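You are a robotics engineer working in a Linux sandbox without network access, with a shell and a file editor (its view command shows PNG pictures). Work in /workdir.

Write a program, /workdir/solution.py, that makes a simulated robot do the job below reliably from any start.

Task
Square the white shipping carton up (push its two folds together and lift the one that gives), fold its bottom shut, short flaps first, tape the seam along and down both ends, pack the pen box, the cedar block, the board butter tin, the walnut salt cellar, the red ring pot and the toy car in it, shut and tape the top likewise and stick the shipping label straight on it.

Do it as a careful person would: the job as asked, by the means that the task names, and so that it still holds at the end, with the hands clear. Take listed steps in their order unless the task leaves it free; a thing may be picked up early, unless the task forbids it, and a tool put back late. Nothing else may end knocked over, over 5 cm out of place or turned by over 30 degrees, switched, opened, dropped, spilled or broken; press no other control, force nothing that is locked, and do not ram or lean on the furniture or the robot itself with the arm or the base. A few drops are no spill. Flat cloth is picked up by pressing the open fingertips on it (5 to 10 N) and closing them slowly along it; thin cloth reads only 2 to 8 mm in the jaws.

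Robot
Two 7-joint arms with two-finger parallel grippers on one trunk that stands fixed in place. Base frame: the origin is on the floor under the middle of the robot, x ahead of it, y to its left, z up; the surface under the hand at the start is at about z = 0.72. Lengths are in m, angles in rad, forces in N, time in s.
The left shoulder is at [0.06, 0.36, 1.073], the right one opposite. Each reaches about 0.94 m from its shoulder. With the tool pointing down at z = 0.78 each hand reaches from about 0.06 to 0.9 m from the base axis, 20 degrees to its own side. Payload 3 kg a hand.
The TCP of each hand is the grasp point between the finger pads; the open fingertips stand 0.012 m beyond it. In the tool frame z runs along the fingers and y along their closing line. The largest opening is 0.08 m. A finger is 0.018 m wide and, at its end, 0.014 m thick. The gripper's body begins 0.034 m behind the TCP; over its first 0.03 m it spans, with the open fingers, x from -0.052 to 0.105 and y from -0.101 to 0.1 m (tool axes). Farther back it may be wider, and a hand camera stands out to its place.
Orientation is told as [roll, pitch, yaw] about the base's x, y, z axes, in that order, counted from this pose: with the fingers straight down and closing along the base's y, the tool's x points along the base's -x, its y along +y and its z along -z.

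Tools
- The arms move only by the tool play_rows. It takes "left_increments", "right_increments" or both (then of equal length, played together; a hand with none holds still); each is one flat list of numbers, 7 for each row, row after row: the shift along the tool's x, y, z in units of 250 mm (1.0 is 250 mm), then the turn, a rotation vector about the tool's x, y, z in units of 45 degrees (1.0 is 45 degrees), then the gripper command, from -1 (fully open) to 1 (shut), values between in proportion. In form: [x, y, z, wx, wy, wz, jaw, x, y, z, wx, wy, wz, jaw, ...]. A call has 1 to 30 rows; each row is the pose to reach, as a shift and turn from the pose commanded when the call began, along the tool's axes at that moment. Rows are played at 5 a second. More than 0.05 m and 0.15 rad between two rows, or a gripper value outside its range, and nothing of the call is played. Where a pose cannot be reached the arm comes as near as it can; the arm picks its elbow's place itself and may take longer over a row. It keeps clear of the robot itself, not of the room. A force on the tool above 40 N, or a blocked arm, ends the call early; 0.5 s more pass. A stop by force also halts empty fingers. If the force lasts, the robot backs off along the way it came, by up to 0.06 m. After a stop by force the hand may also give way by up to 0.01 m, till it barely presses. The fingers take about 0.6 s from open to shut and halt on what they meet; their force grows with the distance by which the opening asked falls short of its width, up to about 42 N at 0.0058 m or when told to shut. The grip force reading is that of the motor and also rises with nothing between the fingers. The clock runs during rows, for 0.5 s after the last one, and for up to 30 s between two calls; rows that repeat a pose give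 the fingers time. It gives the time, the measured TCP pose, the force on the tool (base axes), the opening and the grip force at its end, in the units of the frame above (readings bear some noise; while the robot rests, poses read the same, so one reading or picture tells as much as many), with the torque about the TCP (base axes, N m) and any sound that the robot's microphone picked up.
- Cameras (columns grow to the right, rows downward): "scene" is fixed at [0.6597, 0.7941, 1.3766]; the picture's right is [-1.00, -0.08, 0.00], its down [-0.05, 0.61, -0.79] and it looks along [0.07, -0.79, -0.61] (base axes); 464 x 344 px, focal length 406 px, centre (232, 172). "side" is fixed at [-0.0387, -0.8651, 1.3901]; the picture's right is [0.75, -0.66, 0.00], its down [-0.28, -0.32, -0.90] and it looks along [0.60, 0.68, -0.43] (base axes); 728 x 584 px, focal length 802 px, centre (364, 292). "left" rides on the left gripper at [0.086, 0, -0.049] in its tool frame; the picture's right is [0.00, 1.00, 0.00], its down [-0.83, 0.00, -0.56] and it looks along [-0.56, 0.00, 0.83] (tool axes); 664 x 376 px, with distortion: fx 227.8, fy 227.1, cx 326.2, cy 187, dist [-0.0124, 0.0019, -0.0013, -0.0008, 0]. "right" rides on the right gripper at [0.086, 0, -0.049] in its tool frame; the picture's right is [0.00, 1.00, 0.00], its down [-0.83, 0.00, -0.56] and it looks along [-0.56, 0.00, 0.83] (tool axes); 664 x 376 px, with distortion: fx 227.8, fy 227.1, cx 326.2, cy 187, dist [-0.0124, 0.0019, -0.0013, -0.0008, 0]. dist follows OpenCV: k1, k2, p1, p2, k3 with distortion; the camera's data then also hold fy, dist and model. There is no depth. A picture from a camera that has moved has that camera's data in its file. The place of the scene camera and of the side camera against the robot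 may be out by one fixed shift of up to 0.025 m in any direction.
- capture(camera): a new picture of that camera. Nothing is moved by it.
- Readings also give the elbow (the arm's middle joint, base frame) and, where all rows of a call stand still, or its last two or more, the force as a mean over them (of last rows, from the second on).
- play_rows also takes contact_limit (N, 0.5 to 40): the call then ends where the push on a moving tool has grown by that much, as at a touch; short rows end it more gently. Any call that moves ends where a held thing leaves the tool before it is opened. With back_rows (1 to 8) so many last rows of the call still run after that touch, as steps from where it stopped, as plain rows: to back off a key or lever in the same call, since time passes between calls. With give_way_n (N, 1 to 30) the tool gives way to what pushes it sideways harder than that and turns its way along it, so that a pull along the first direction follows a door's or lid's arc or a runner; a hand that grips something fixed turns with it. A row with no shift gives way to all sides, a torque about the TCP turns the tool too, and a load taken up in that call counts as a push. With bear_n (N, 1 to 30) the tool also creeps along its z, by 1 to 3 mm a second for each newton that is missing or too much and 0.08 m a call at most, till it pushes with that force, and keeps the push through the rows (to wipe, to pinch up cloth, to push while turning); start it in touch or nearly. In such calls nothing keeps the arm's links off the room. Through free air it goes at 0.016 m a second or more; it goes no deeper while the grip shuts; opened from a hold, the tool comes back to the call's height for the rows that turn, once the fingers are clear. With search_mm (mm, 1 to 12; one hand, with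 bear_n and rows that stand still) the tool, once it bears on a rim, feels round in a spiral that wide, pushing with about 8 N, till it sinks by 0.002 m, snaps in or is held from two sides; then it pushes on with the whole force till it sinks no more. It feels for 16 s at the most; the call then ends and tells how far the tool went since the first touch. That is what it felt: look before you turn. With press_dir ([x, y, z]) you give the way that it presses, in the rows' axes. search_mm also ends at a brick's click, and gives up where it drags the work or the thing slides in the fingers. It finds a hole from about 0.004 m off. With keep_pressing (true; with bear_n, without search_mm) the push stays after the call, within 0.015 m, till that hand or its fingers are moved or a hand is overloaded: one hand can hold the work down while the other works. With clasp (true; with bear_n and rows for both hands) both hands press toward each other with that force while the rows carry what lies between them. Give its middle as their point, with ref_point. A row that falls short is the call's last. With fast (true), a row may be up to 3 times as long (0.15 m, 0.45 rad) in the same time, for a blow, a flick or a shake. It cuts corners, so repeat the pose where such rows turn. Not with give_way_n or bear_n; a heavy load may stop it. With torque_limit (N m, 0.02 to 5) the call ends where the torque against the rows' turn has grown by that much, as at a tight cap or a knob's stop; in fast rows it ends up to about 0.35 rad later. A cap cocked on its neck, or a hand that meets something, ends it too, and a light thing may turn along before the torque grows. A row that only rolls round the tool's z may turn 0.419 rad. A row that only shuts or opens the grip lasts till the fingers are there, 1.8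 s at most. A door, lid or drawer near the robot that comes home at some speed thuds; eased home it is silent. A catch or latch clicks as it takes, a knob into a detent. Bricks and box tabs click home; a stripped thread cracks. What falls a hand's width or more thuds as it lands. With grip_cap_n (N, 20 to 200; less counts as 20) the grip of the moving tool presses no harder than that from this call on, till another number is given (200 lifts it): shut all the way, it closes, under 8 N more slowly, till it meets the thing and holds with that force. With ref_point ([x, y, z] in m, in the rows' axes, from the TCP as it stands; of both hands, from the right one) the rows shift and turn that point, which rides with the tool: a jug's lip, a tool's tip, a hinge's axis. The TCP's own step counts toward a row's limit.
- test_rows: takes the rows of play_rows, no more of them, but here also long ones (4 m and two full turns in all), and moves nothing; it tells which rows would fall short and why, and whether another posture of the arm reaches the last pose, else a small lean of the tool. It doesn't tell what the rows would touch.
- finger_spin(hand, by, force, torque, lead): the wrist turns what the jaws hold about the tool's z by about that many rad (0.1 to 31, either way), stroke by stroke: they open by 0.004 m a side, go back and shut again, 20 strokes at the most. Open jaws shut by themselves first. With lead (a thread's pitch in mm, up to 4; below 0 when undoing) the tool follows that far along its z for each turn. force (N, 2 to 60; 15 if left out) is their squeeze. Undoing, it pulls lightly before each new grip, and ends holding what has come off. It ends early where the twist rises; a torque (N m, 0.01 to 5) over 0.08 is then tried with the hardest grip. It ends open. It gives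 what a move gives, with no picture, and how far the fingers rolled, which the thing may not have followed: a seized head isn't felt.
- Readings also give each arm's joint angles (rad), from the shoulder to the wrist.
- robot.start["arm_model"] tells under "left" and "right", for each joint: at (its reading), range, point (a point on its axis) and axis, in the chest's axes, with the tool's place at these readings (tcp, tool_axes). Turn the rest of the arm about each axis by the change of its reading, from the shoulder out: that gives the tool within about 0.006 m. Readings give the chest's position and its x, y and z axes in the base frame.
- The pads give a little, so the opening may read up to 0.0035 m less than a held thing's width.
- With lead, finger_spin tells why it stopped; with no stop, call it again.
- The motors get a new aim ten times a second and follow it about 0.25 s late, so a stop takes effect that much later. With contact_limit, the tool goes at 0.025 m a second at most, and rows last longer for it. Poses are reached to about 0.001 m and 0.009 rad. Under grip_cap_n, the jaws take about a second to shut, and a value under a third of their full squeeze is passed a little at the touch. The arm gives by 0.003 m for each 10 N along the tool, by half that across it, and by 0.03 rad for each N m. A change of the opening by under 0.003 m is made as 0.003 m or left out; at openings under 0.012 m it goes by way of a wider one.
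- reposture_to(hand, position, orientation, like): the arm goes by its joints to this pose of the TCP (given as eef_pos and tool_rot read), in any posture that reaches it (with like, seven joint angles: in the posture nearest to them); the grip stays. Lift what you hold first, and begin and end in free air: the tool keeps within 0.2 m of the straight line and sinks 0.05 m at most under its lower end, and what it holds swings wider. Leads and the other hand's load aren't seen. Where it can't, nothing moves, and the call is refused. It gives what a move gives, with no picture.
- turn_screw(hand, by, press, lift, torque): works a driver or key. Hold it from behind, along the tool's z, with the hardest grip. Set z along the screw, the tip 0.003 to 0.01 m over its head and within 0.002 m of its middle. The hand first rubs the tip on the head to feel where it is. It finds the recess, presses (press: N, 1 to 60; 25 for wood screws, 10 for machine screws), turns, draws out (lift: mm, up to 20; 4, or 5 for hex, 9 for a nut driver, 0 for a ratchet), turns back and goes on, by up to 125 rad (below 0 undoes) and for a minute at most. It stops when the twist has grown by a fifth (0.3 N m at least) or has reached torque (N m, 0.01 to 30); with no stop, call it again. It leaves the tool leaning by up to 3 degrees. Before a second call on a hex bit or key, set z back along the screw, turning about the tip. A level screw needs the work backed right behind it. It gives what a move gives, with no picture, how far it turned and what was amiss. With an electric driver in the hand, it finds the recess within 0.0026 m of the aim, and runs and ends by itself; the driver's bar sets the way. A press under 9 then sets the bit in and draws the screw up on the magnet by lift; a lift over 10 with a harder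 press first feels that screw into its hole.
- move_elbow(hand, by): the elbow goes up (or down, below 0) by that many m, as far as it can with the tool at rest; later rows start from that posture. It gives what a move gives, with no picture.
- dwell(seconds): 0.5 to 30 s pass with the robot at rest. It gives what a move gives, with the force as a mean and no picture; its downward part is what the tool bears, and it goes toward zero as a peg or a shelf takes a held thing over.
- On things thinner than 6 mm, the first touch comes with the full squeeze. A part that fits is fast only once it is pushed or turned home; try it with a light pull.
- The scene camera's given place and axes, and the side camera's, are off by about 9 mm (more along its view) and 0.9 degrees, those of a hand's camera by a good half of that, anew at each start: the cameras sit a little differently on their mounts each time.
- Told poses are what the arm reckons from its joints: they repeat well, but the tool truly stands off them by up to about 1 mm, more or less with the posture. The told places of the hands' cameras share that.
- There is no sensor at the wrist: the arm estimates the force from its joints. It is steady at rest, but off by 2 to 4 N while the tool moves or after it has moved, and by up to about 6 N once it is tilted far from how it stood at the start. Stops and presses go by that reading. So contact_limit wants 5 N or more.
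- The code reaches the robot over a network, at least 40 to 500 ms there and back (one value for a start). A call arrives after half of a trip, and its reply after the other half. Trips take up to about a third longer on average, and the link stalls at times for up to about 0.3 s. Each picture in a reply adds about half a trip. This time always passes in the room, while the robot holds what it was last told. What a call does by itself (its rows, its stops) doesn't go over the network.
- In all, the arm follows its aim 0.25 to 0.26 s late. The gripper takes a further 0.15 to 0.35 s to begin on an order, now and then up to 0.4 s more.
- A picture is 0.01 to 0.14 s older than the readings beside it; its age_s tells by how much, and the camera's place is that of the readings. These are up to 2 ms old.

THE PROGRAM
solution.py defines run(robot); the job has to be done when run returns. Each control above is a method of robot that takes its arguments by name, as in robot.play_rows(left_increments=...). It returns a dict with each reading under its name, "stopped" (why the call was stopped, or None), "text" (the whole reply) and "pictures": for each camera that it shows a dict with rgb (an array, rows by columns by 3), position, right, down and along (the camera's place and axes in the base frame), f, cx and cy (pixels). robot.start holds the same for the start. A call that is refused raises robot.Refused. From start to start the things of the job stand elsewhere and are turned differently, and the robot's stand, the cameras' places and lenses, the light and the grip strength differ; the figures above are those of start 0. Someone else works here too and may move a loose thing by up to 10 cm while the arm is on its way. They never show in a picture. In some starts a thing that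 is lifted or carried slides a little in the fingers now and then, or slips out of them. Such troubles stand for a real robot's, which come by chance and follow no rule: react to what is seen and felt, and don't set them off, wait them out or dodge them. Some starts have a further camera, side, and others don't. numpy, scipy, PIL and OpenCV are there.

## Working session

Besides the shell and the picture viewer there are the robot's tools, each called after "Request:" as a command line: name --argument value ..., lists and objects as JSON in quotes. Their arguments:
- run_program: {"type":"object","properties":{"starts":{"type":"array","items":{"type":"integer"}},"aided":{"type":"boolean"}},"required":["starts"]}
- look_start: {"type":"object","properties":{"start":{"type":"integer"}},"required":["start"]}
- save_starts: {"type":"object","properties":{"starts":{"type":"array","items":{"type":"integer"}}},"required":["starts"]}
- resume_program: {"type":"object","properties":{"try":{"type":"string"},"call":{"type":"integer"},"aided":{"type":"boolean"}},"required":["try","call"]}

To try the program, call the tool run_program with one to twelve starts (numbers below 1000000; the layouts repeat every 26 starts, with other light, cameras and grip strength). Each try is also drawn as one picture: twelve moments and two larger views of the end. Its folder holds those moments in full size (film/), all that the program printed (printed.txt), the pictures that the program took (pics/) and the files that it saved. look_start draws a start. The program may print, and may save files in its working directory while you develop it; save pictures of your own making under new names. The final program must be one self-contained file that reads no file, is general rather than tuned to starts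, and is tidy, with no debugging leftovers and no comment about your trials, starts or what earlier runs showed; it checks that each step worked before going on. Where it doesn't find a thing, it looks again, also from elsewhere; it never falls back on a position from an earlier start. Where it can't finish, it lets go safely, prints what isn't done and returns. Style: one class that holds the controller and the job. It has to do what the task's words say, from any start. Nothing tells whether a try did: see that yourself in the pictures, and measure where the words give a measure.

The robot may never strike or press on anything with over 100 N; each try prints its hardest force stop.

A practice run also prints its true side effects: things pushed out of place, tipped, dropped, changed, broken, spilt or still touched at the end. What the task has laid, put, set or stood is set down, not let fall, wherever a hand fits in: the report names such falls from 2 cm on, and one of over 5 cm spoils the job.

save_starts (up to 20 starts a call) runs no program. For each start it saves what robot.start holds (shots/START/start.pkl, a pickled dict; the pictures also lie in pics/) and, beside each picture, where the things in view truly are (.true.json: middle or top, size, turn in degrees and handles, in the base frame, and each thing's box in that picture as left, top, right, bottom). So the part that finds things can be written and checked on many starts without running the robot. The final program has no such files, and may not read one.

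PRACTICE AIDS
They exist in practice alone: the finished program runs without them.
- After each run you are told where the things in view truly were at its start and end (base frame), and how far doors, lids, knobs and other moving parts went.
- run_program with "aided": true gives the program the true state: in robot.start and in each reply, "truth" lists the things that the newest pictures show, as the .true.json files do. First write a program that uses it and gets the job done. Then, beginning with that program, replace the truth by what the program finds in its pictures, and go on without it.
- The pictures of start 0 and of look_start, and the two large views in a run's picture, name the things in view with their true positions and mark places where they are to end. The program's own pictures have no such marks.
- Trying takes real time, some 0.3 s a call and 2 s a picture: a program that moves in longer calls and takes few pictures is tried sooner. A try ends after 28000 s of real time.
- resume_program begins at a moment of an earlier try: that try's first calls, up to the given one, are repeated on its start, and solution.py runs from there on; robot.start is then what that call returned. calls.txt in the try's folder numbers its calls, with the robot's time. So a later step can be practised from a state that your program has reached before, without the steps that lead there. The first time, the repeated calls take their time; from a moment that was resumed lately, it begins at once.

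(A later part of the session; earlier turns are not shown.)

```bash
cd /workdir; cat src/p5_job.py src/p6_job.py
```

```text
    # ------------------------------------------------------------------ taping
    # A station of the gun is its roller's place along the seam, its height over the deck and the gun's slope.

    def straddle(self):
        """The left fingers press both long flaps shut near the close end, one on each."""
        pose = self.on_deck([-0.08, 0, 0.012], turn(Y, -15) @ aim(-Z, -X))
        self.travel(left=[(raised(pose, 0.113), 0.08), raised(pose, 0.075)])
        self.move(left=[raised(pose, 0.048), (raised(pose, 0.033), 0.06), (raised(pose, 0.018), 0.046),
                        (raised(pose, 0.007), 0.04), raised(pose, -0.002)], pace=0.005)
        if not 0.002 < self.give("left")[2] < 0.011:
            raise Trouble("the long flaps do not lie shut")

    def step_aside(self):
        """Take the left hand off the flaps and out to the box's side."""
        up = raised(self.aimed["left"], 0.03)
        self.move(left=up, pace=0.01)
        self.move(left=(shifted(up, 0.1 * self.box[:3, 1] + 0.03 * Z), 0.06))

    @staticmethod
    def at_gun(gun, forward=0.008):
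        """The grasp close behind the gun's roll, where a weak grip still presses the roller on."""
        return gun @ frame([forward, 0, 0.029], DOWN @ turn(Y, -17))

    def find_gun(self):
        lookouts = [frame([0.70, -0.45, 1.0], DOWN), frame([0.62, -0.36, 1.08], DOWN),
                    self.viewpoint([0.76, -0.46, TABLE], -110, 35, 0.36)]
        gun, = self.sight("right", ["tape gun"], [(lookout, on_table(0.75, -0.45, 0)) for lookout in lookouts]).values()
        return self.home_in("right", "tape gun", gun, lambda T: T @ frame([-0.01, 0, 0.21], DOWN))

    def take_gun(self, gun):
        if apart(gun, self.home_in("right", "tape gun", gun, lambda T: raised(self.at_gun(T, 0), 0.07)))[0] > 0.012:
            raise Trouble("the tape gun has moved")
        self.move(right=[(raised(self.at_gun(gun, 0), 0.05), 0.06), self.at_gun(gun, 0)], contact_limit=10)
        self.grip("right", 0.027)
        self.move(right=self.at_gun(gun), pace=0.002)
        if abs(self.grip("right", 0, grip_cap_n=200) - 0.022) > 0.003:
            raise Trouble("the jaws missed the tape gun's handle")
        self.gun_rest = self.aimed["right"] if self.gun_rest is None else self.gun_rest
        self.unload = partial(self.lay_gun_down, 0.05)
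        self.move(right=raised(self.aimed["right"], 0.02), pace=0.004)

    def lay_gun_down(self, clearance=0.22):
        if self.put_down("right", self.gun_rest, clearance):
            self.gun_rest = None

    def restore_gun(self):
        """Bring the gun back to its place after it has left the jaws elsewhere."""
        gun = self.find_gun()
        distance, angle = apart(self.at_gun(gun), self.gun_rest)
        if distance < 0.02 and angle < 8:
            self.gun_rest = None
        else:
            self.take_gun(gun)
            self.lay_gun_down(0.1)
        self.park("right")

    def gun_aloft(self):
        R = turn(Z, 30) @ turn(Y, -20) @ turn(X, 45) @ DOWN @ turn(Y, -17)
        return frame([0.70, -0.38, TABLE + self.deck + 0.21], R)

    def at_roller(self, along, height, slope):
        return self.on_deck([along, 0, height], aim(Y, -X * cos(slope) + Z * sin(slope))) @ np.linalg.inv(self.roller)

    def roll(self, *stations, pace=0.004, twist=4.0):
        self.move(right=[self.at_roller(*station) for station in stations], pace=pace, twist=twist)

    def press_roller(self, stations, normal, enough):
        """Step the roller into a face till the arm gives by enough. Returns the last station and the give."""
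        for station in stations:
            self.roll(station)
            give = self.give("right", self.roller[:3, 3]) @ self.box[:3, :3] @ normal
            if give > enough:
                break
        if give < 0.4 * enough:
            raise Trouble("the roller does not meet the box")
        return station, give

    def tape_far_end(self):
        self.move(right=[self.gun_aloft(), self.at_roller(0.15, 0.04, 84), self.at_roller(0.147, -0.046, 95)], twist=6)
        along = self.press_roller([(u, -0.046, 95) for u in np.arange(0.131, 0.118, -0.003)], X, 0.0075)[0][0]
        self.roll((along - 0.002, -0.035, 95), (along - 0.004, -0.006, 95))
        self.roll((0.128, 0, 94), (0.133, 0.011, 90), (0.125, 0.023, 85), (0.111, 0.023, 80), twist=3)

    def tape_seam(self):
        """Press the roller on the flaps, which tells how far it stands out of the hand, and run it along the seam."""
        (_, height, _), give = self.press_roller([(0.11, h, 80) for h in np.arange(0.0165, -0.002, -0.003)], Z, 0.0035)
        self.roller = self.roller @ frame((0.0138 - height - give) * X)
        self.roll((0.11, 0.0098, 80), (0.05, 0.0098, 80), pace=0.005)
        aside = self.on_deck([0, 0.068, 0.0095], turn(X, -40) @ aim(-Z, Y))
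        self.step_aside()
        self.move(left=[shifted(aside, 0.06 * self.box[:3, 1] + 0.04 * Z), raised(aside, 0.02)])
        self.move(left=aside, pace=0.005)
        self.roll((-0.112, 0.0098, 70), pace=0.008)

    def tape_close_end(self):
        """Go wide round the edge, down the wall, and tip the gun till its blade cuts the tape."""
        self.roll((-0.118, 0.017, 60), (-0.133, 0.014, 40), (-0.145, 0.002, 20), (-0.145, -0.009, 14))
        steady = self.on_deck([0.035, 0.058, 0.0085], turn(X, -10) @ aim(-Z, Y))
        self.move(left=[raised(self.aimed["left"], 0.015), raised(steady, 0.015)], pace=0.015)
        self.move(left=steady, pace=0.005)
        along = self.press_roller([(u, -0.009, 14) for u in np.arange(-0.136, -0.123, 0.002)], -X, 0.003)[0][0]
        self.roll((along + 0.001, -0.046, 14))
        self.strips += "rip" in self.sounds
        self.sounds = ""
        for slope in (40, 44, 48, 51):
            self.roll((along + 0.00015 * (slope - 10), -0.046, slope), twist=3)
            if "snap" in self.sounds:
                break

    def return_gun(self):
        """Take the gun off the box, the left hand out of its way, and lay it down where it was."""
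        roller = np.linalg.inv(self.on_deck([0, 0, 0])) @ self.aimed["right"] @ self.roller
        along, across, height = roller[:3, 3]
        slope = math.degrees(math.atan2(roller[2, 0], -roller[0, 0]))
        way = []
        if abs(across) < 0.03:
            along = np.clip(1.4 * along, -0.17, 0.15) if height < 0.005 else along
            self.attempt(right=self.at_roller(along, height + 0.02 * (height >= 0.005), slope), pace=0.006)
            way = [self.at_roller(along, 0.05, np.clip(slope, 60, 84)), self.at_roller(max(along, -0.05), 0.08, 72)]
        if way and along < 0.08 and self.aimed["left"][2, 3] < TABLE + self.deck + 0.05:
            self.step_aside()
        self.park("left")
        self.move(right=way + [self.gun_aloft(), raised(self.gun_rest, 0.22)], twist=7)
        self.lay_gun_down()

    def tape(self):
        """Up the far end, along the seam and down the close end in one strip."""
        if not self.stands_at(WORKPLACE):
            return self.place_box(WORKPLACE)
        self.travel(right=PARKED["right"])
        self.straddle()
        self.take_gun(self.find_gun())
        self.move(right=raised(self.aimed["right"], 0.23), pace=0.025)
        self.roller, self.unload = frame(R=turn(Y, 17)) @ frame([-0.171, -0.0335, 0]), self.return_gun
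        self.sounds = ""
        self.tape_far_end()
        self.tape_seam()
        self.tape_close_end()
        self.return_gun()
        self.reset(*HANDS)

    def is_taped(self):
        """Whether the pictures show tape all along the seam and down both ends."""
        if not self.strips:
            return False
        self.travel(left=PARKED["left"],
                    right=self.viewpoint(self.on_deck([HALF_LENGTH, 0, -0.04])[:3, 3], heading(self.box) - 55, 47, 0.2))
        far = self.look("right")
        self.travel(right=PARKED["right"])
        patch = np.array(list(itertools.product((-0.002, 0.002), (-0.012, -0.006, 0.006, 0.012))))
        depths = (0.009, 0.027, 0.044)[:3 if self.strips == 1 else 2]
        seam = [[[u + a, b, 0.002] for a, b in patch] for u in np.arange(-0.11, 0.12, 0.02)]
        ends = [[[[end * 0.124, b, a - depth] for a, b in patch] for depth in depths] for end in (1, -1)]
        return all(np.max([self.coverage(view, "tape", apply(self.on_deck([0, 0, 0]), points)) for view in views], 0).min() > 0.5
                   for views, points in ((self.views, seam), (far, ends[0]), (self.views, ends[1])))

    # ------------------------------------------------------------------ packing

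    def find_goods(self, name):
        """Look for this good and the other unpacked ones: on the order board, then beside the box and in it."""
        x, y = self.box[:2, 3]
        lookouts = [(frame([0.72, 0.22, 0.98], DOWN), (0.77, 0.22)),
                    (frame([0.62, 0.3, 1.05], DOWN), (0.74, 0.28)),
                    (frame([0.68, 0.14, 1.02], turn(Z, -50) @ DOWN), (0.72, 0.12)),
                    (frame([x + 0.03, y, 1.02], turn(Z, heading(self.box)) @ DOWN), (x, y)),
                    (frame([x - 0.03, y - 0.05, 1.0], turn(Z, heading(self.box) - 80) @ DOWN), (x, y))]
        return self.sight("left", [name] + [other for other in GOODS if other not in self.packed | {name}],
                          [(lookout, raised(on_table(*middle, -90), BOARD_TOP)) for lookout, middle in lookouts])

    @staticmethod
    def over_good(name, T, offset=None):
        """The left hand's grasp across a good at T; far from the shoulder it leans outward to reach."""
        good = GOODS[name]
        R = turn(Z, 55 * good.row + wrap(heading(T) - 90 + 35 * good.row, 180)) @ DOWN
        upright = frame(T[:3, 3] + (good.offset if offset is None else offset) * R[:, 0] + good.grasp * Z, R)
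        lean = np.interp(from_shoulder(upright), [0.778, 0.81, 0.84], [0, 7, 15])
        return frame(upright[:3, 3], turn(np.cross(outward(upright), Z), lean) @ R)

    @staticmethod
    def room(points, name, T):
        """How far the nearest of these points lies beside a good at T."""
        good, local = GOODS[name], np.abs(apply(np.linalg.inv(T), points)[:, :2])
        if good.length == good.width:
            return np.linalg.norm(local, axis=1).min() - good.width / 2
        return np.max(local - [good.length / 2, good.width / 2], 1).min()

    def fingers(self, name, T):
        """The corners of the open fingers on either side of a good at T."""
        half = GOODS[name].width / 2 + 0.008
        corners = itertools.product((-0.009, 0.009), (half, half + 0.018, -half, -half - 0.018), [-0.01])
        return apply(self.over_good(name, T), list(corners))

    def roomiest(self, name, places):
        """The fingers' room at a good, and its pose; a round one gets the heading that leaves them most."""
        others = [(other, T) for other, T in places.items() if other != name]
        liked = (0, -40, 40)[self.tries % 3] * GOODS[name].row
        turns = sorted(range(-90, 90, 15), key=lambda angle: abs(angle - liked))
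        poses = [places[name] @ frame(R=turn(Z, angle)) for angle in turns] if GOODS[name].length == GOODS[name].width else [places[name]]
        return max(((min([0.005] + [self.room(self.fingers(name, T), *other) for other in others]), T) for T in poses),
                   key=lambda choice: choice[0])

    def make_way(self, name, places):
        """Bring a good within reach and set aside what is in the way of that or of the fingers. Returns its pose."""
        for _ in GOODS:
            good = self.roomiest(name, places)[1]
            far, out = from_shoulder(self.over_good(name, good)) > REACH, outward(good)
            path = [good[:3, 3] + (DRAWN_TO - from_shoulder(good) + along) * out + across * GOODS[name].length * np.cross(Z, out)
                    for along in np.linspace(-0.07, 0.07, 9) for across in np.linspace(-0.5, 0.5, 9)]
            needed = path if far else self.fingers(name, good)
            in_the_way = [other for other in places if other != name and self.room(needed, other, places[other]) < 0]
            if in_the_way:
                self.set_aside(max(in_the_way, key=lambda other: self.roomiest(other, places)[0]), places)
            elif far:
                self.draw_nearer(name, good)
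            else:
                return good
            places = self.find_goods(name)
        raise Trouble(f"the {name} cannot be got at")

    def set_aside(self, name, places):
        spare = max((on_table(*place, -90) for place in SPARE_PLACES),
                    key=lambda T: min(0.09, *(math.dist(T[:2, 3], other[:2, 3]) for other in places.values())))
        self.pick(name, self.roomiest(name, places)[1])
        if not self.put_down("left", self.over_good(name, spare), 0.075):
            raise Trouble(f"the {name} has left the jaws")

    def draw_nearer(self, name, good):
        """Press the farther fingertip on a good that lies beyond reach and drag it toward the robot."""
        def touch(T, height, opening=0.08):
            across = np.cross(outward(T), Z)
            R = turn(across, np.interp(from_shoulder(T), [0.83, 0.875], [5, 13])) @ aim(-Z, across)
            pose = frame(T[:3, 3] + (GOODS[name].height + height) * Z - FINGERTIP * R[:, 2] + opening / 2 * R[:, 1], R)
            return shifted(pose, outward(T) * min(0.003, 0.833 - from_shoulder(pose))), opening

        good = self.home_in("left", name, good, lambda T: shifted(touch(T, 0.08)[0], -0.04 * outward(T)))
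        self.move(left=touch(good, 0.04))
        self.move(left=touch(good, 0.008), contact_limit=10)
        self.move(left=touch(good, -0.005), pace=0.003)
        nearer = shifted(good, (DRAWN_TO - from_shoulder(good)) * outward(good))
        self.move(left=touch(nearer, -0.005, 0.05), pace=0.004)
        self.move(left=raised(self.aimed["left"], 0.1))

    def pick(self, name, good):
        """Take a good and lift it over its neighbours."""
        good = self.home_in("left", name, good, lambda T: raised(self.over_good(name, T, 0), 0.06))
        grasp = self.over_good(name, good)
        self.move(left=raised(grasp, 0.035))
        self.grip("left", GOODS[name].width + 0.016)
        self.move(left=grasp, contact_limit=10)
        gap = self.grip("left", 0, grip_cap_n=20)
        if gap < 0.012 or abs(gap - GOODS[name].waist) > 0.004 * (1 + self.tries) ** 2:
            raise Trouble(f"the jaws missed the {name}")
        self.unload = partial(self.put_down, "left", grasp)
        self.move(left=raised(grasp, 0.02), pace=0.007)
        self.move(left=raised(grasp, 0.06), pace=0.02)

    def in_box(self, row, height, along=0.0, lean=0.0):
        """The left hand inside the box, with its camera turned away from that row's wall."""
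        return self.box @ frame([along, row * 0.026 + self.midway(), FLOOR + height], turn(Y, -lean) @ aim(-Z, -row * Y))

    def set_down(self, name):
        """Lower the held good into the middle of the box, where the hand fits, till it stands."""
        good, at, gap = GOODS[name], partial(self.in_box, GOODS[name].row), self.gap("left")
        along, lean = good.down
        standing = good.grasp * cos(lean) + good.width / 2 * abs(sin(lean))
        self.travel(left=[self.lifted("left", at(0.225)[2, 3]), at(0.225), at(0.205)], pace=0.03)
        if not self.attempt(left=[at(0.075), at(standing + 0.014, along, lean)], contact_limit=12):
            self.attempt(left=at(standing - 0.001, along, lean), contact_limit=8)
        if self.grip("left", 0) < gap / 2:
            raise Trouble(f"the {name} has left the jaws")
        if self.aimed["left"][2, 3] - at(standing)[2, 3] > (0.045 if self.tries else 0.018):
            raise Trouble(f"something is in the way of the {name}")
        self.grip("left", max(good.width, gap) + 0.008)
        self.unload = None
        self.packed.add(name)
        self.move(left=[(raised(self.aimed["left"], 0.003), max(good.width, gap) + 0.016),
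                        at(good.height + 0.022, 0.014 * np.sign(good.goal))], pace=0.008, twist=4)

    def push_aside(self, name):
        """Get the shut fingers behind a good and open them, so that a finger's back pushes it to its end of the box."""
        good, at = GOODS[name], partial(self.in_box, GOODS[name].row)
        end, face, low = np.sign(good.goal), abs(good.goal) - good.width / 2 - 0.018, max(0.024, good.height - 0.003)
        self.move(left=(at(good.height + 0.023, *good.behind), 0), pace=0.012, twist=6)
        self.grip("left", 0)
        self.move(left=at(good.height + 0.007, *good.behind), contact_limit=8)
        self.move(left=[at(low, -0.008 * end, -4), at(low, min(face, 0.014) * end, 1.5 * end - 3.5)], pace=0.004, twist=3)
        self.move(left=[(self.aimed["left"], opening) for opening in np.linspace(0, 2 * max(face - 0.014, 0), 8)])
        self.move(left=(at(low + 0.004, 0, -2), 0.01), pace=0.01)

    def fetch(self, name, places, cramped):
        """Take a good from where it lies; if that is close beside the box, the box makes way meanwhile."""
        if cramped:
            self.park("left")
            self.drag_box(shifted(self.box, -0.11 * self.box[:3, 1]))
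            self.park("right")
            places = self.find_goods(name)
        self.pick(name, self.make_way(name, places))
        if cramped:
            self.move(left=[self.lifted("left", 0.95), shifted(self.lifted("left", 0.95), 0.2 * Y)], pace=0.03)
            self.drag_box(on_table(*WORKPLACE))
            self.park("right")

    def pack(self, name):
        if not self.stands_at(WORKPLACE):
            return self.place_box(WORKPLACE)
        at = partial(self.in_box, GOODS[name].row)
        self.travel(right=PARKED["right"])
        places = self.find_goods(name)
        along, across = np.abs(apply(np.linalg.inv(self.box), places[name][:3, 3])[:2])
        if along < HALF_LENGTH and across < HALF_WIDTH:  # it has slipped into the box
            self.packed.add(name)
            self.travel(left=[self.lifted("left"), (at(0.225), 0)])
            self.move(left=at(0.075), contact_limit=12)
        else:
            self.fetch(name, places, cramped=along < HALF_LENGTH + 0.1 and across < HALF_WIDTH + 0.115)
            self.set_down(name)
        if GOODS[name].behind:
            self.push_aside(name)
        self.move(left=[raised(self.aimed["left"], 0.03), at(0.08), at(0.25)], pace=0.025)
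```

```bash
cd /workdir; cat src/p7_job.py src/p9_run.py src/aid.py dev/ed.py
```

```text
    # ------------------------------------------------------------------ the label

    @staticmethod
    def at_label(edge, back, up, pitch):
        """The right hand behind a label's edge, with one finger above the other."""
        return edge @ frame([-back, 0, up], aim([cos(pitch), 0, -sin(pitch)], -Y))

    def take_label(self):
        """Pinch the label's overhanging edge and draw it off its feeder."""
        self.travel(left=PARKED["left"])
        lookouts = [self.viewpoint([0.93, -0.3, 0.79], azimuth, 50, 0.3) for azimuth in (180, -140)]
        feeder, = self.sight("right", ["shipping label"], [(pose, on_table(0.93, -0.3, -90)) for pose in lookouts]).values()
        feeder = self.home_in("right", "shipping label", feeder,
                              lambda T: self.viewpoint(T[:3, 3] + 0.075 * Z, heading(T) - 90, 50, 0.21))
        edge = feeder @ frame([0, -0.05, 0.08], turn(Z, 90))
        self.reposture("right", self.at_label(edge, 0.08, 0.14, 30), "label")
        self.travel(right=(self.at_label(edge, 0.035, 0, 30), 0.034))
        self.grip("right", 0.034)
        self.move(right=self.at_label(edge, 0, 0, 30), contact_limit=8)
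        self.move(right=(self.at_label(edge, -0.001, 0.006, 30), 0.012))
        self.move(right=[(self.at_label(edge, -0.002, 0.009, 30), 0)] * 3, grip_cap_n=20)
        self.grip("right", 0)
        self.move(right=self.at_label(edge, 0.012, 0.022, 30), pace=0.005)
        self.move(right=[self.at_label(edge, 0.054, 0.053, 30), self.at_label(edge, 0.12, 0.16, 40)], pace=0.012)

    def at_wiper(self, along, across, height, swing=-10, lean=26):
        """The shut left fingertips, leaning so that they slide on the box's top."""
        R = turn(Z, swing) @ turn(X, -lean) @ aim(-Z, Y)
        return self.on_deck([along, LABEL_LINE + across, height + 0.0045] - FINGERTIP * R[:, 2], R)

    def lay_label(self):
        """Lay the label along the left flap; the left hand pins it while the right slips out."""
        edge, pin = self.on_deck([-0.045, LABEL_LINE, 0.002]), partial(self.at_wiper, swing=-32, lean=33)
        self.travel([(pin(0.06, 0.14, 0.15), 0), pin(0.06, 0.1, 0.06)], self.at_label(edge, 0, 0.14, 40), pace=0.025)
        self.move(right=[self.at_label(edge, -0.008, 0.075, 40), self.at_label(edge, 0, 0.037, 46)], pace=0.005)
        self.move(left=[pin(0.045, 0.02, 0.025), pin(0.042, 0, 0.01)], pace=0.015)
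        self.move(left=pin(0.042, 0, -0.002), pace=0.003)
        self.grip("right", 0.016)
        self.move(right=self.at_label(edge, 0.035, 0.04, 48), pace=0.003)
        self.travel(right=self.at_label(edge, 0.1, 0.16, 45))
        self.reset("right")

    def wipe_label(self):
        """The right hand holds the box while the left wipes the label down in three lines."""
        hold = self.on_deck([0, -0.068, 0.0105], turn(X, 40) @ aim(-Z, -Y))
        self.travel(right=[(shifted(hold, 0.08 * Z - 0.08 * self.box[:3, 1]), 0.06), raised(hold, 0.02)])
        self.move(right=hold, pace=0.005)
        for along, across in ((0.042, 0), (0.052, -0.026), (0.052, 0.026)):
            self.move(left=[(raised(self.aimed["left"], 0.014), 0), self.at_wiper(along, across, 0.01)], pace=0.02)
            self.move(left=self.at_wiper(along, across, -0.002), pace=0.004)
            self.move(left=self.at_wiper(-0.052, across, -0.002), pace=0.008)
        self.wiped = True
        self.move(raised(self.aimed["left"], 0.04), raised(hold, 0.04))
        self.reset(*HANDS)

    def label(self):
        self.take_label()
        self.lay_label()
        self.wipe_label()

    def label_outline(self, p, eye):
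        T, t = raised(on_table(*p), self.deck + 0.002), np.linspace(-0.9, 0.9, 14)[:, None]
        inward = np.repeat([X, -X, Y, -Y], len(t), 0)
        along = np.cross(Z, inward)
        points = (np.tile(t, (4, 1)) * along - inward) * [0.057, 0.038, 0]
        return apply(T, points), along @ T[:3, :3].T, inward @ T[:3, :3].T, np.ones(len(points), bool)

    def is_labelled(self):
        """Whether the pictures show the label straight on the box's top, where it covers the tape's edge."""
        p = np.r_[self.on_deck([-0.007, LABEL_LINE, 0])[:2, 3], heading(self.box)]
        p, share = self.refine(self.views, self.label_outline, self.search(self.views, self.label_outline, p, 0.03, 10, 0.003),
                               np.array([0.01, 0.01, 3]))
        return share > 0.6 and abs(p[2] - heading(self.box)) < 6

    # ------------------------------------------------------------------ the job

    def steps(self):
        """The job in its order. Each step has its words, its action and the test of whether it is done."""
        def folded(flap, angle):
            return self.flaps[flap] > angle

        def shutting(face):
            return [(f"fold the {face}'s first short flap", partial(self.fold_short_flap, 1), partial(folded, (1, 0), 57)),
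                    (f"fold the {face}'s other short flap", partial(self.fold_short_flap, -1), partial(folded, (-1, 0), 57)),
                    ("set the box right for taping", partial(self.place_box, WORKPLACE), partial(self.stands_at, WORKPLACE)),
                    (f"fold the {face}'s first long flap", self.fold_right_flap, partial(folded, (0, -1), 30)),
                    (f"fold the {face}'s other long flap", self.fold_left_flap, partial(folded, (0, 1), 30)),
                    (f"tape the {face}", self.tape, self.is_taped),
                    (f"put the tape gun back after the {face}", self.restore_gun, lambda: self.gun_rest is None)]

        return [("push the carton's folds together", self.push_folds, lambda: self.shear > 7),
                ("square the carton up", self.break_creases, lambda: self.shear > 60),
                ("stand it on end", self.stand_up, lambda: self.box is not None),
                *shutting("bottom"),
                ("turn the box over", self.turn_over, lambda: self.deck == UPRIGHT),
                *[(f"pack the {name}", partial(self.pack, name), partial(self.packed.__contains__, name)) for name in GOODS],
                *shutting("top"),
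                ("set the box right for the label", partial(self.place_box, LABEL_PLACE), partial(self.stands_at, LABEL_PLACE)),
                ("stick the label on", self.label, self.is_labelled),
                ("wipe the label down", self.wipe_label, lambda: self.wiped)]

    def achieve(self, what, action, done):
        """Look, act and look again until a step is seen to be done. Returns whether it is."""
        troubled = False
        for self.tries in range(TRIES + 1):
            try:
                if troubled:
                    self.let_go()
                self.views, troubled = self.views or self.find_carton(), False
                if done():
                    return True
                if self.tries < TRIES:
                    self.views = None
                    action()
            except (Trouble, ValueError, cv2.error) as trouble:
                print(f"While trying to {what}: {trouble}")
                self.views, troubled = None, True
        return False

    def run(self):
        steps = self.steps()
        while steps and self.achieve(*steps[0]):
            steps.pop(0)
        try:
            self.let_go() if steps else self.park(*HANDS)
        except Trouble as trouble:
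            print(f"The hands could not be brought clear: {trouble}")
        print("Not done: " + "; ".join(step[0] for step in steps) + "." if steps else "The job is done.")


def run(robot):
    CartonPacker(robot).run()


import pickle, base64, time, builtins, traceback
LOG = open("log.txt", "w")


def print(*a, show=True):
    builtins.print(*a, file=LOG, flush=True)
    if show: builtins.print(*[str(x)[:200] for x in a])


def log(*a):
    print(*a, show=False)


class Dev(CartonPacker):
    calls = 0
    step = ""

    def call(self, control, **a):
        self.calls += 1
        r = super().call(control, **a)
        self._heard = " ".join(l[7:] for l in r["text"].splitlines() if l.startswith("heard"))
        if any(w in self._heard for w in ("thud", "crack", "bang")): print("HEARD", self.calls, self.step, self._heard)
        return r

    def where(self):
        return [f"{f.name}:{f.lineno}" for f in traceback.extract_stack() if f.name in CartonPacker.__dict__ and f.name not in ("attempt", "move", "travel", "play", "where", "run", "achieve", "grip", "roll", "move_clasped")]

    def play(self, rows, **o):
        self._heard = ""
        stop = super().play(rows, **o)
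        s = f"[{self.calls} {self.readings['time_s']:.0f}s] {(self.where() or ['?'])[-1]}"
        B = self.box if self.box is not None else on_table(0, 0, 0)
        for h in rows:
            P, e = self.pose(h), self.give(h) @ B[:3, :3] * 1000
            s += f" | {h[0]} {np.round(P[:3,3],3).tolist()} e{e.round(1).tolist()} F{np.round(self.force(h) @ B[:3, :3]).astype(int).tolist()} g{self.gap(h):.4f}"
            if h == "right" and self.unload == self.return_gun:
                r = (np.linalg.inv(self.on_deck([0, 0, 0])) @ self.aimed[h] @ self.roller)[:3, 3]
                s += f" G{self.readings['right_grip_force']:.0f} roller{r[::2].round(4).tolist()} give{(self.give(h, self.roller[:3, 3]) @ B[:3, :3] * 1000).round(1).tolist()}"
        log(s.replace(", ", ","), self._heard)
        if stop:
            log("   STOP", self.calls, stop[:150], {h: self.readings[h + "_joint angles"] for h in rows} if "short" in stop else "")
        if HOOK: exec(HOOK, {**globals(), "self": self, "where": self.where(), "rows": rows})
        return stop

    def things(self):
        return {t["name"].replace("white shipping carton", "C"): t for t in self.readings.get("truth", [])}

    def true_box(self, T):
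        t = T["C"]; yaw = heading(self.box) + wrap(t["yaw"] - heading(self.box), 180)
        c = np.array(t["centre"]); v = turn(Z, yaw) @ Y
        if "C back wall" in T: m = (c + T["C back wall"]["centre"]) / 2
        else: m = c + v * 0.087 * np.sign(v @ (self.box[:3, 3] - c))
        box = on_table(m[0], m[1], yaw); flaps = {k: 0.0 for k in FLAPS}
        for n, f in T.items():
            if "flap" in n and f["pivot"][2] > TABLE + self.deck - 0.02:
                p = apply(np.linalg.inv(box), f["pivot"])
                flaps[(int(np.sign(p[0])), 0) if abs(p[0]) > abs(p[1]) else (0, int(np.sign(p[1])))] = f["now"]
        return box, flaps

    def capture(self, hand):
        reply = self.call("capture", camera=hand)
        r = self.make_view(hand, reply["pictures"][hand])
        pickle.dump(dict(view=SimpleNamespace(**{**r.__dict__, "tones": None, "clear": None}), truth=reply.get("truth"), step=self.step, call=self.calls, where=self.where(),
                         state={k: getattr(self, k, None) for k in ("box", "deck", "flaps", "tube", "shear", "strips")},
                         tool={h: self.pose(h) for h in HANDS}), open(f"view_{self.calls:03d}_{hand}.pkl", "wb"))
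        self._seen = {**getattr(self, "_seen", {}), **self.things()}
        return r

    def look(self, *hands):
        self._seen = {}
        return super().look(*hands)

    def spot(self, view, name, *a):
        found = score, T, tip = super().spot(view, name, *a)
        t = self._seen.get("red tape gun" if name == "tape gun" else name)
        log("   spot", name, round(float(score), 2), T[:3, 3].round(4), round(heading(T), 1), f'tip{tip}', t and (t["centre"], t["yaw"], t.get("tilt")))
        return found

    def refine(self, views, outline, p, slack, reaches=(4, 3, 2, 2)):
        q, share = super().refine(views, outline, p, slack, reaches)
        if len(reaches) == 4 and self.tube is not None: log("   fit", q[:2].round(4), q[2:].round(1).tolist(), round(float(share), 2))
        return q, share

    def coverage(self, view, colour, points):
        c = super().coverage(view, colour, points)
        if colour == "tape": log("   tape", view.hand, c.round(1).tolist() if False else " ".join(f"{x:.1f}" for x in c))
        return c

    def see_box(self, views):
        super().see_box(views)
        if "C" in self._seen:
            box, flaps = self.true_box(self._seen)
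            goods = [f"{n.split()[-1]} {apply(np.linalg.inv(box), t['centre']).round(3).tolist()} y{t.get('yaw')} t{t.get('tilt')}" for n, t in self._seen.items() if n in self.packed]
            log("   true", box[:2, 3].round(4), round(heading(box)), [flaps[f] for f in FLAPS], "; ".join(goods).replace(", ", ","))

    def save(self, name):
        state = {k: v for k, v in self.__dict__.items() if k not in ("robot", "readings", "views", "unload") and not k.startswith("_")}
        pickle.dump({**state, "calls": self.calls}, open(f"state_{name}.pkl", "wb"))

    def steps(self):
        steps = super().steps()
        self._names = [s[0] for s in steps]
        return steps[FIRST or 0:None if LAST is None else LAST + 1]

    def achieve(self, what, action, done):
        k = self._names.index(what); self.step = what
        self.save(k)
        log(f"== {k} {what} call={self.calls} t={self.readings['time_s']:.0f} real={time.time()-T0:.0f}")
        ok = super().achieve(what, action, done)
        if self.tries > 1: print(f"-- {k} {what}: {self.tries} tries, call {self.calls}")
        self.save(k + 1)
        return ok


def run(robot):
    global T0
    T0 = time.time()
    job = Dev(robot)
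    if STATE:
        job.__dict__.update(pickle.loads(base64.b64decode(STATE)))
    exec(CODE, {**globals(), 'job': job, 'self': job})
    if not ONLY: job.run()
    print(f"== end call={job.calls} t={job.readings['time_s']:.0f} real={time.time()-T0:.0f}")
def edit(p, *pairs):
    p="/workdir/src/"+p; s=open(p).read()
    for a,b in pairs:
        if isinstance(a,tuple):
            i=s.index(a[0]); j=s.index(a[1],i) if a[1] else len(s); s=s[:i]+b+s[j:]
        else:
            assert s.count(a)==1,(p,a,s.count(a)); s=s.replace(a,b)
    open(p,"w").write(s)
```

```bash
cd /workdir; cat dev/fake.py; cat dev/tipeval.py; cat exp/drop.py; ls exp dev; cat dev/vis.py
```

```text
"""kinematic dry run of the whole job"""
import sys, glob, numpy as np, math
sys.path.insert(0, '/workdir/dev')
import kin
src = "".join(open(f).read() for f in sorted(glob.glob("/workdir/src/p[0-8]*.py")))
M = {}; exec(compile(src, "job", "exec"), M); globals().update({k: v for k, v in M.items() if not k.startswith("__")})
class Fake(CartonPacker):
    def __init__(s):
        s.q = {h: kin.ARM[h].at.copy() for h in HANDS}; s.aimed = {h: kin.ARM[h].fk(s.q[h]) for h in HANDS}
        super().__init__(SimpleNamespace(start={})); s.verbose = True; s.bad = 0
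    def pose(s, h): return s.aimed[h]
    def force(s, h): return np.zeros(3)
    def gap(s, h): return max(s.opening[h], getattr(s, "waist", .022) if h == "left" else .022)
    def give(s, h, p=None):
        w = " ".join(s.where())
        if "push_folds" in w: return SIDE[h] * .005 * Y
        if "straddle" in w: return .005 * Z
        if "close_clasp" in w: return -.005 * s.aimed[h][:3, 2]
        if "tape_far" in w: return .005 * X
        if "tape_seam" in w: return .0036 * Z if (np.linalg.inv(s.on_deck([0,0,0])) @ s.aimed[h] @ s.roller)[2,3] < .011 else 0 * Z
        return -.002 * X
    def where(s):
        import traceback
        return [f"{f.name}:{f.lineno}" for f in traceback.extract_stack() if f.filename == "job" and f.name not in ("attempt", "move", "travel", "run", "achieve", "roll")]
    def play(s, rows, **o):
        s.sounds += "rip"
        for h, path in rows.items():
            A = kin.ARM[h]; worst = 0; mm = 9
            for T, g in path:
                s.q[h], (d, a) = A.ik(T, s.q[h], it=30); w = d + .1 * a
                m = min((s.q[h] - A.lo).min(), (A.hi - s.q[h]).min())
                if w > worst: worst, wq, wp = w, s.q[h].round(2), T[:3, 3].round(3)
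                if m < mm: mm, mq = m, s.q[h].round(2)
                s.aimed[h], s.opening[h] = T, g
            if worst > .002:
                s.bad += 1; print("SHORT", h, round(worst, 3), wp, wq, s.where())
            elif s.verbose and (mm < .1 or mq[3] < .6): print("tight", h, mq, s.where())
    def reposture(s, h, T, p):
        s.q[h], (d, a) = kin.ARM[h].ik(T, POSTURES[p][h]); s.aimed[h] = T
        if d + .1 * a > .002: print("REPOSTURE SHORT", h, d, a, s.where())
    def capture(s, h): return None
    places = {'pen box': (.929, .218, -93), 'cedar block': (.759, .184, -97), 'board butter tin': (.85, .271, -94), 'walnut salt cellar': (.844, .177, -94), 'red ring pot': (.765, .278, -94), 'toy car': (.687, .233, -90),
              'tape gun': (.737, -.467, 0), 'shipping label': (.924, -.32, -90)}
    def spot(s, v, name, *a):
        if name in GOODS: s.waist = GOODS[name].waist
        p = s.places[name]
        if name in GOODS and GOODS[name].length == GOODS[name].width: p = (*p[:2], heading(a[0]))
        return 1, raised(on_table(*p), .015 * (name in GOODS))
    def pick(s, n, g): s.waist = GOODS[n].waist; s.held = n; print('  pick', n, round(heading(g)), 'lean', round(math.degrees(math.acos(-s.over_good(n, g)[2, 2])), 1)); return super().pick(n, g)
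    def put_down(s, h, rest, *a):
        if h == 'left': s.places = {**s.places, s.held: (*rest[:2, 3], -90)}; print("aside", s.held, rest[:3, 3])
        return super().put_down(h, rest, *a)
    def draw_nearer(s, n, g): super().draw_nearer(n, g); print('  drag', n); s.places = {**s.places, n: (*(g[:2, 3] + (DRAWN_TO - from_shoulder(g)) * outward(g)[:2]), s.places[n][2])}
    def fit_mounts(s, v): s.tube = on_table(.74, -.035, 0); s.shear = 2
    def see_box(s, *a): pass
    see_tube = see_box
    def coverage(s, *a): return np.ones(3)
    def is_labelled(s): return s.tries > 0
    def achieve(s, what, *a): print("==", what); return super().achieve(what, *a)
if __name__ == "__main__":
    if len(sys.argv) == 1: Fake().run()
    import json
    for n in sys.argv[1:]:
        f = Fake(); f.places = dict(f.places); f.tube = f.box = on_table(*WORKPLACE); f.deck = UPRIGHT; print("layout", n)
        for p in glob.glob(f"/workdir/shots/{n}/pics/*.true.json"):
            d = json.load(open(p))
            for t in d if isinstance(d, list) else d["things"]:
                if t["name"] in GOODS: f.places[t["name"]] = (*t["centre"][:2], t["yaw"])
        f.reset(*HANDS)
        for name in GOODS: f.find_carton(); f.pack(name)
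import sys; sys.path.insert(0,'/workdir/dev')
from vis import *
from multiprocessing import Pool
cv2.setNumThreads(1)
job=CartonPacker.__new__(CartonPacker)
def tones(v):
    r_, g_, b_ = np.log(v.rgb.astype(np.float32) + 12).transpose(2, 0, 1); return np.dstack([(r_ + g_ + b_) / 3, r_ - g_, g_ - b_])
D=pickle.load(open("/workdir/dev/tipped.pkl","rb"))
N=[dict(run=r,call=c,view=v,white={"left":w},T=TT,hover=close,step="") for r,c,v,w,t,close,TT in pickle.load(open("/workdir/dev/goodviews.pkl","rb"))]
def one(a):
    which,k,name,tries=a; d=(D if which=="D" else N)[k]; v=d["view"]; v.tones=tones(v); job.white=d["white"]; job.tries=tries
    t=d["T"].get(name); out=dict(name=name,run=d["run"][4:],call=d["call"],hover=d["hover"],k=k)
    if d["hover"]: c=apply(v.told@np.linalg.inv(HAND_CAMERA),[0,0,.06]); T=raised(on_table(c[0],c[1],-90),BOARD_TOP); reach=.06
    else: T=raised(on_table(.77,.22,-90),BOARD_TOP); reach=.24
    inview=t and job.sample(v.clear,job.project(v,np.array([t['centre']])))[0]>.9 and t['centre'][1]>(.08 if which=="N" else 0) and t["centre"][2]>.7
    if inview and math.dist(T[:2,3],t['centre'][:2])<(.035 if d["hover"] else .24):
        s=job.spot(v,name,T,reach); out.update(score=round(float(s.score),2),tip=s.tip,tilt=t.get("tilt",0),err=round(1000*math.dist(s.pose[:2,3],t["centre"][:2]),1),level=round(s.pose[2,3],3),foot=t["foot_top_z"][0])
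    clear=v.clear
    if t:
        c=np.array(t["centre"]); P=np.vstack([outline(t,True),outline(t,False)])
        if t.get("tilt",0)>20: P=c+(P-c)*1.35
        hull=cv2.convexHull(pj(v,P).clip(-2000,2000).astype(np.int32))
        m=np.zeros(clear.shape,np.uint8); cv2.fillConvexPoly(m,hull,1); v.clear=clear*(1-cv2.dilate(m,np.ones((5,5))))
        s=job.spot(v,name,T,reach); v.clear=clear; out.update(false=round(float(s.score),2),ftip=s.tip,fat=s.pose[:2,3].round(3).tolist())
    return out
def run(which,tries,every=1,names=GOODS):
    with Pool() as p: return p.map(one,[(which,k,n,tries) for k in range(0,len(D if which=="D" else N),every) for n in names],4)
def report(R):
    for name in GOODS:
      for hover in (False,True):
        A=[r for r in R if r["name"]==name and r["hover"]==hover and "score" in r]
        if not A: continue
        up=[r for r in A if r["tilt"]<20]; F=sorted([r for r in R if r["name"]==name and r["hover"]==hover and "false" in r],key=lambda r:-r["false"])
        print(name.split()[-1],"hover" if hover else "look",f"upright n={len(up)}", up and f"min {sorted(r['score'] for r in up)[:2]} maxerr {sorted(r['err'] for r in up)[-2:]} wrongtip {sum(r['tip']!=0 for r in up)} wronglevel {sum(abs(r['level']-r['foot'])>.008 for r in up)}",
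              "false",[(r["false"],r["ftip"],r["k"]) for r in F[:2]])
        T=[r for r in A if r["tilt"]>=20]
        if T: print("     tipped"," ".join(f"{r['tilt']}>{r['tip']}:{r['score']}/{r['err']:.0f}{'L' if abs(r['level']-r['foot'])>.008 else ''}" for r in T[::max(1,len(T)//10)]))
if __name__=="__main__":
    t=time.time(); R=run(sys.argv[1],int(sys.argv[2]),int(sys.argv[3])); pickle.dump(R,open("/tmp/R.pkl","wb")); report(R); print(len(N),time.time()-t)
rng = np.random.default_rng(int(abs(job.readings["left_eef_pos"][0]) * 1e6 + job.readings["right_eef_pos"][2] * 1e4))
job.find_carton(); job.save(0); job.park(*HANDS)
def truth(name, job=job):
    for pose in (frame([0.72, 0.22, 0.98], DOWN), frame([0.62, 0.3, 1.05], DOWN)):
        job.travel(left=[job.lifted("left", 0.97), (pose, 0.08)]); job.look("left")
        t = job._seen.get(name)
        if t: return t
def hovers(name, t):
    c = np.array(t["centre"])
    for yaw in rng.uniform(-50, 110, 2):
        P = frame([c[0], c[1], 0.82], turn(Z, yaw) @ DOWN)
        if from_shoulder(P) > 0.78: P = shifted(P, (0.78 - from_shoulder(P)) * outward(P))
        job.travel(left=[job.lifted("left", 0.85), (P, 0.08)]); job.look("left")
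for rnd in range(3):
    for name in list(GOODS)[::-1]:
        job.step = f"drop {name}"
        try:
            t = truth(name)
            if not t or t["centre"][2] < 0.7: continue
            if rnd: hovers(name, t)
            c = np.array(t["centre"]); g = GOODS[name]
            T = frame([c[0], c[1], max(c[2] + 0.006, 0.752) - g.grasp], turn(Z, t["yaw"] if g.length != g.width else -90 + rng.uniform(-30, 30)))
            P = job.over_good(name, T, 0)
            if from_shoulder(P) > 0.845: continue
            job.travel(left=[raised(P, 0.1), (raised(P, 0.045), min(0.08, g.width + 0.02))])
            job.attempt(left=P, contact_limit=8)
            if job.grip("left", 0, grip_cap_n=20) < 0.012: job.grip("left", 0.08); continue
            spot_ = np.array([rng.uniform(0.68, 0.78), rng.uniform(0.17, 0.33), 0.875])
            R = turn(Z, 30) @ DOWN @ turn(X, rng.uniform(55, 85))
            job.move(left=[job.lifted("left", 0.9), frame(spot_, R)])
            job.grip("left", 0.08); job.grip("left", 0.08)
        except Trouble as e:
            log("trouble", e)
        try: job.reset("left")
        except Trouble as e: log("trouble", e)
    truth("pen box"); print({n.split()[-1]: (t.get("tilt"), round(t["centre"][2], 2)) for n, t in job._seen.items() if n in GOODS})
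for name in GOODS:
    job.step = f"drop {name}"
    try:
        t = truth(name)
        if t and t["centre"][2] > 0.7: hovers(name, t)
    except Trouble as e: log("trouble", e)
dev:
base.py
boxtest.py
cam.py
cellar.py
cellar2.py
cellar3.py
cellar4.py
cellar5.py
cellar6.py
e1.py
e10.py
e11.py
e12.py
e13.py
e14.py
e15.py
e16.py
e17.py
e18.py
e19.py
e2.py
e3.py
e4.py
e5.py
e6.py
e7.py
e8.py
e9.py
ed.py
fake.py
falsepos.py
fitsolid.py
goodviews.pkl
ground.py
gunview.py
k20.py
k21.py
k22.py
k23.py
k24.py
kin.py
lay.py
lay2.py
off1.py
over.py
shares.py
shots.py
shut.py
slips.py
spot.py
t1.py
tapecheck.py
tapeviews.py
tipeval.py
tipped.pkl
vis.py
wp.py
wp2.py

exp:
drop.py
t1.py
t2.py
t3.py
t4.py
t5.py
import sys, glob, pickle, numpy as np, cv2, math, time
src = "".join(open(f).read() for f in sorted(glob.glob("/workdir/src/p[0-8]*.py")))
M = {}; exec(compile(src, "job", "exec"), M); globals().update({k: v for k, v in M.items() if not k.startswith("__")})
np.set_printoptions(suppress=True, precision=4, linewidth=170)
def rundir(r): return glob.glob(f"/workdir/runs/{r}*")[0] if isinstance(r, str) else glob.glob(f"/workdir/runs/{r:03d}_*")[0]
def loadrun(r):
    d = rundir(r); out = [pickle.load(open(f, "rb")) for f in sorted(glob.glob(d + "/**/view_*.pkl", recursive=True))]
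    st = max(glob.glob(d + "/**/state_*.pkl", recursive=True), key=lambda f: pickle.load(open(f, "rb"))["calls"])
    job = CartonPacker.__new__(CartonPacker); job.__dict__.update(pickle.load(open(st, "rb")))
    for o in out:
        o["view"].pose = o["view"].told @ job.correction[o["view"].hand]
        r_, g_, b_ = np.log(o["view"].rgb.astype(np.float32) + 12).transpose(2, 0, 1); o["view"].tones = np.dstack([(r_ + g_ + b_) / 3, r_ - g_, g_ - b_])
        o["view"].slopes = {}; o["view"].clear = job.clear_part(o["view"].K, o["view"].rgb.shape[:2])
        o["T"] = {t["name"].replace("white shipping carton", "C"): t for t in o["truth"] or []}
    return job, out
def pj(v, P):
    Q = (np.asarray(P, float) - v.pose[:3, 3]) @ v.pose[:3, :3]
    return (Q / Q[..., 2:]) @ v.K.T[:, :2]
def show(ims, w=2, f="/workdir/v/m.png"):
    H = max(i.shape[0] for i in ims); W = max(i.shape[1] for i in ims)
    ims = [np.pad(i if i.ndim == 3 else np.dstack([i] * 3), ((0, H - i.shape[0]), (0, W - i.shape[1]), (0, 0))) for i in ims]
    while len(ims) % w: ims.append(ims[0] * 0)
    cv2.imwrite(f, np.clip(np.vstack([np.hstack(ims[i:i + w]) for i in range(0, len(ims), w)]), 0, 255).astype(np.uint8)[..., ::-1])
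def ortho(v, z, x0, x1, y0, y1, res):
    xs, ys = np.meshgrid(np.arange(x1, x0, -res), np.arange(y1, y0, -res), indexing="ij")
    uv = pj(v, np.dstack([xs, ys, xs * 0 + z])).astype(np.float32)
    return cv2.remap(v.rgb, uv[..., 0], uv[..., 1], cv2.INTER_CUBIC), (lambda P: np.stack([(y1 - np.asarray(P)[..., 1]) / res, (x1 - np.asarray(P)[..., 0]) / res], -1))
def poly(im, uv, col=(0, 255, 0), closed=True):
    cv2.polylines(im, [np.round(np.asarray(uv) * 16).astype(np.int32)], closed, col, 1, cv2.LINE_AA, 4)
def outline(t, top=True):
    c = np.array(t["centre"]); a, b, h = t["size"]; R = turn(Z, t["yaw"])
    if abs(a - b) < 1e-4: P = np.array([[cos(k), sin(k), 0] for k in range(0, 360, 10)]) * a / 2
    else: P = np.array([[1, 1, 0], [1, -1, 0], [-1, -1, 0], [-1, 1, 0]]) * [a / 2, b / 2, 0]
    return c + P @ R.T + Z * h / 2 * (1 if top else -1)
def draw(job, v, outline, p, scale=1, snap=True):
    im = cv2.resize((v.rgb * (0.6 + 0.4 * v.clear[..., None]) * 1.3).clip(0, 255).astype(np.uint8), None, fx=scale, fy=scale, interpolation=cv2.INTER_CUBIC)
    e = job.snap(v, outline, p, 2); uv = job.project(v, outline(p, v.pose[:3, 3])[0][e[0]]); m = job.misses(v, outline, p, e)
    for q, w, d in zip(uv, e[3], m):
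        cv2.circle(im, tuple(np.round(((q + .5) * scale - .5) * 16).astype(int).tolist()), 16, (0, 255, 0) if w > .4 and abs(d) < w else (255, 0, 0), -1, cv2.LINE_AA, 4)
    return im
```

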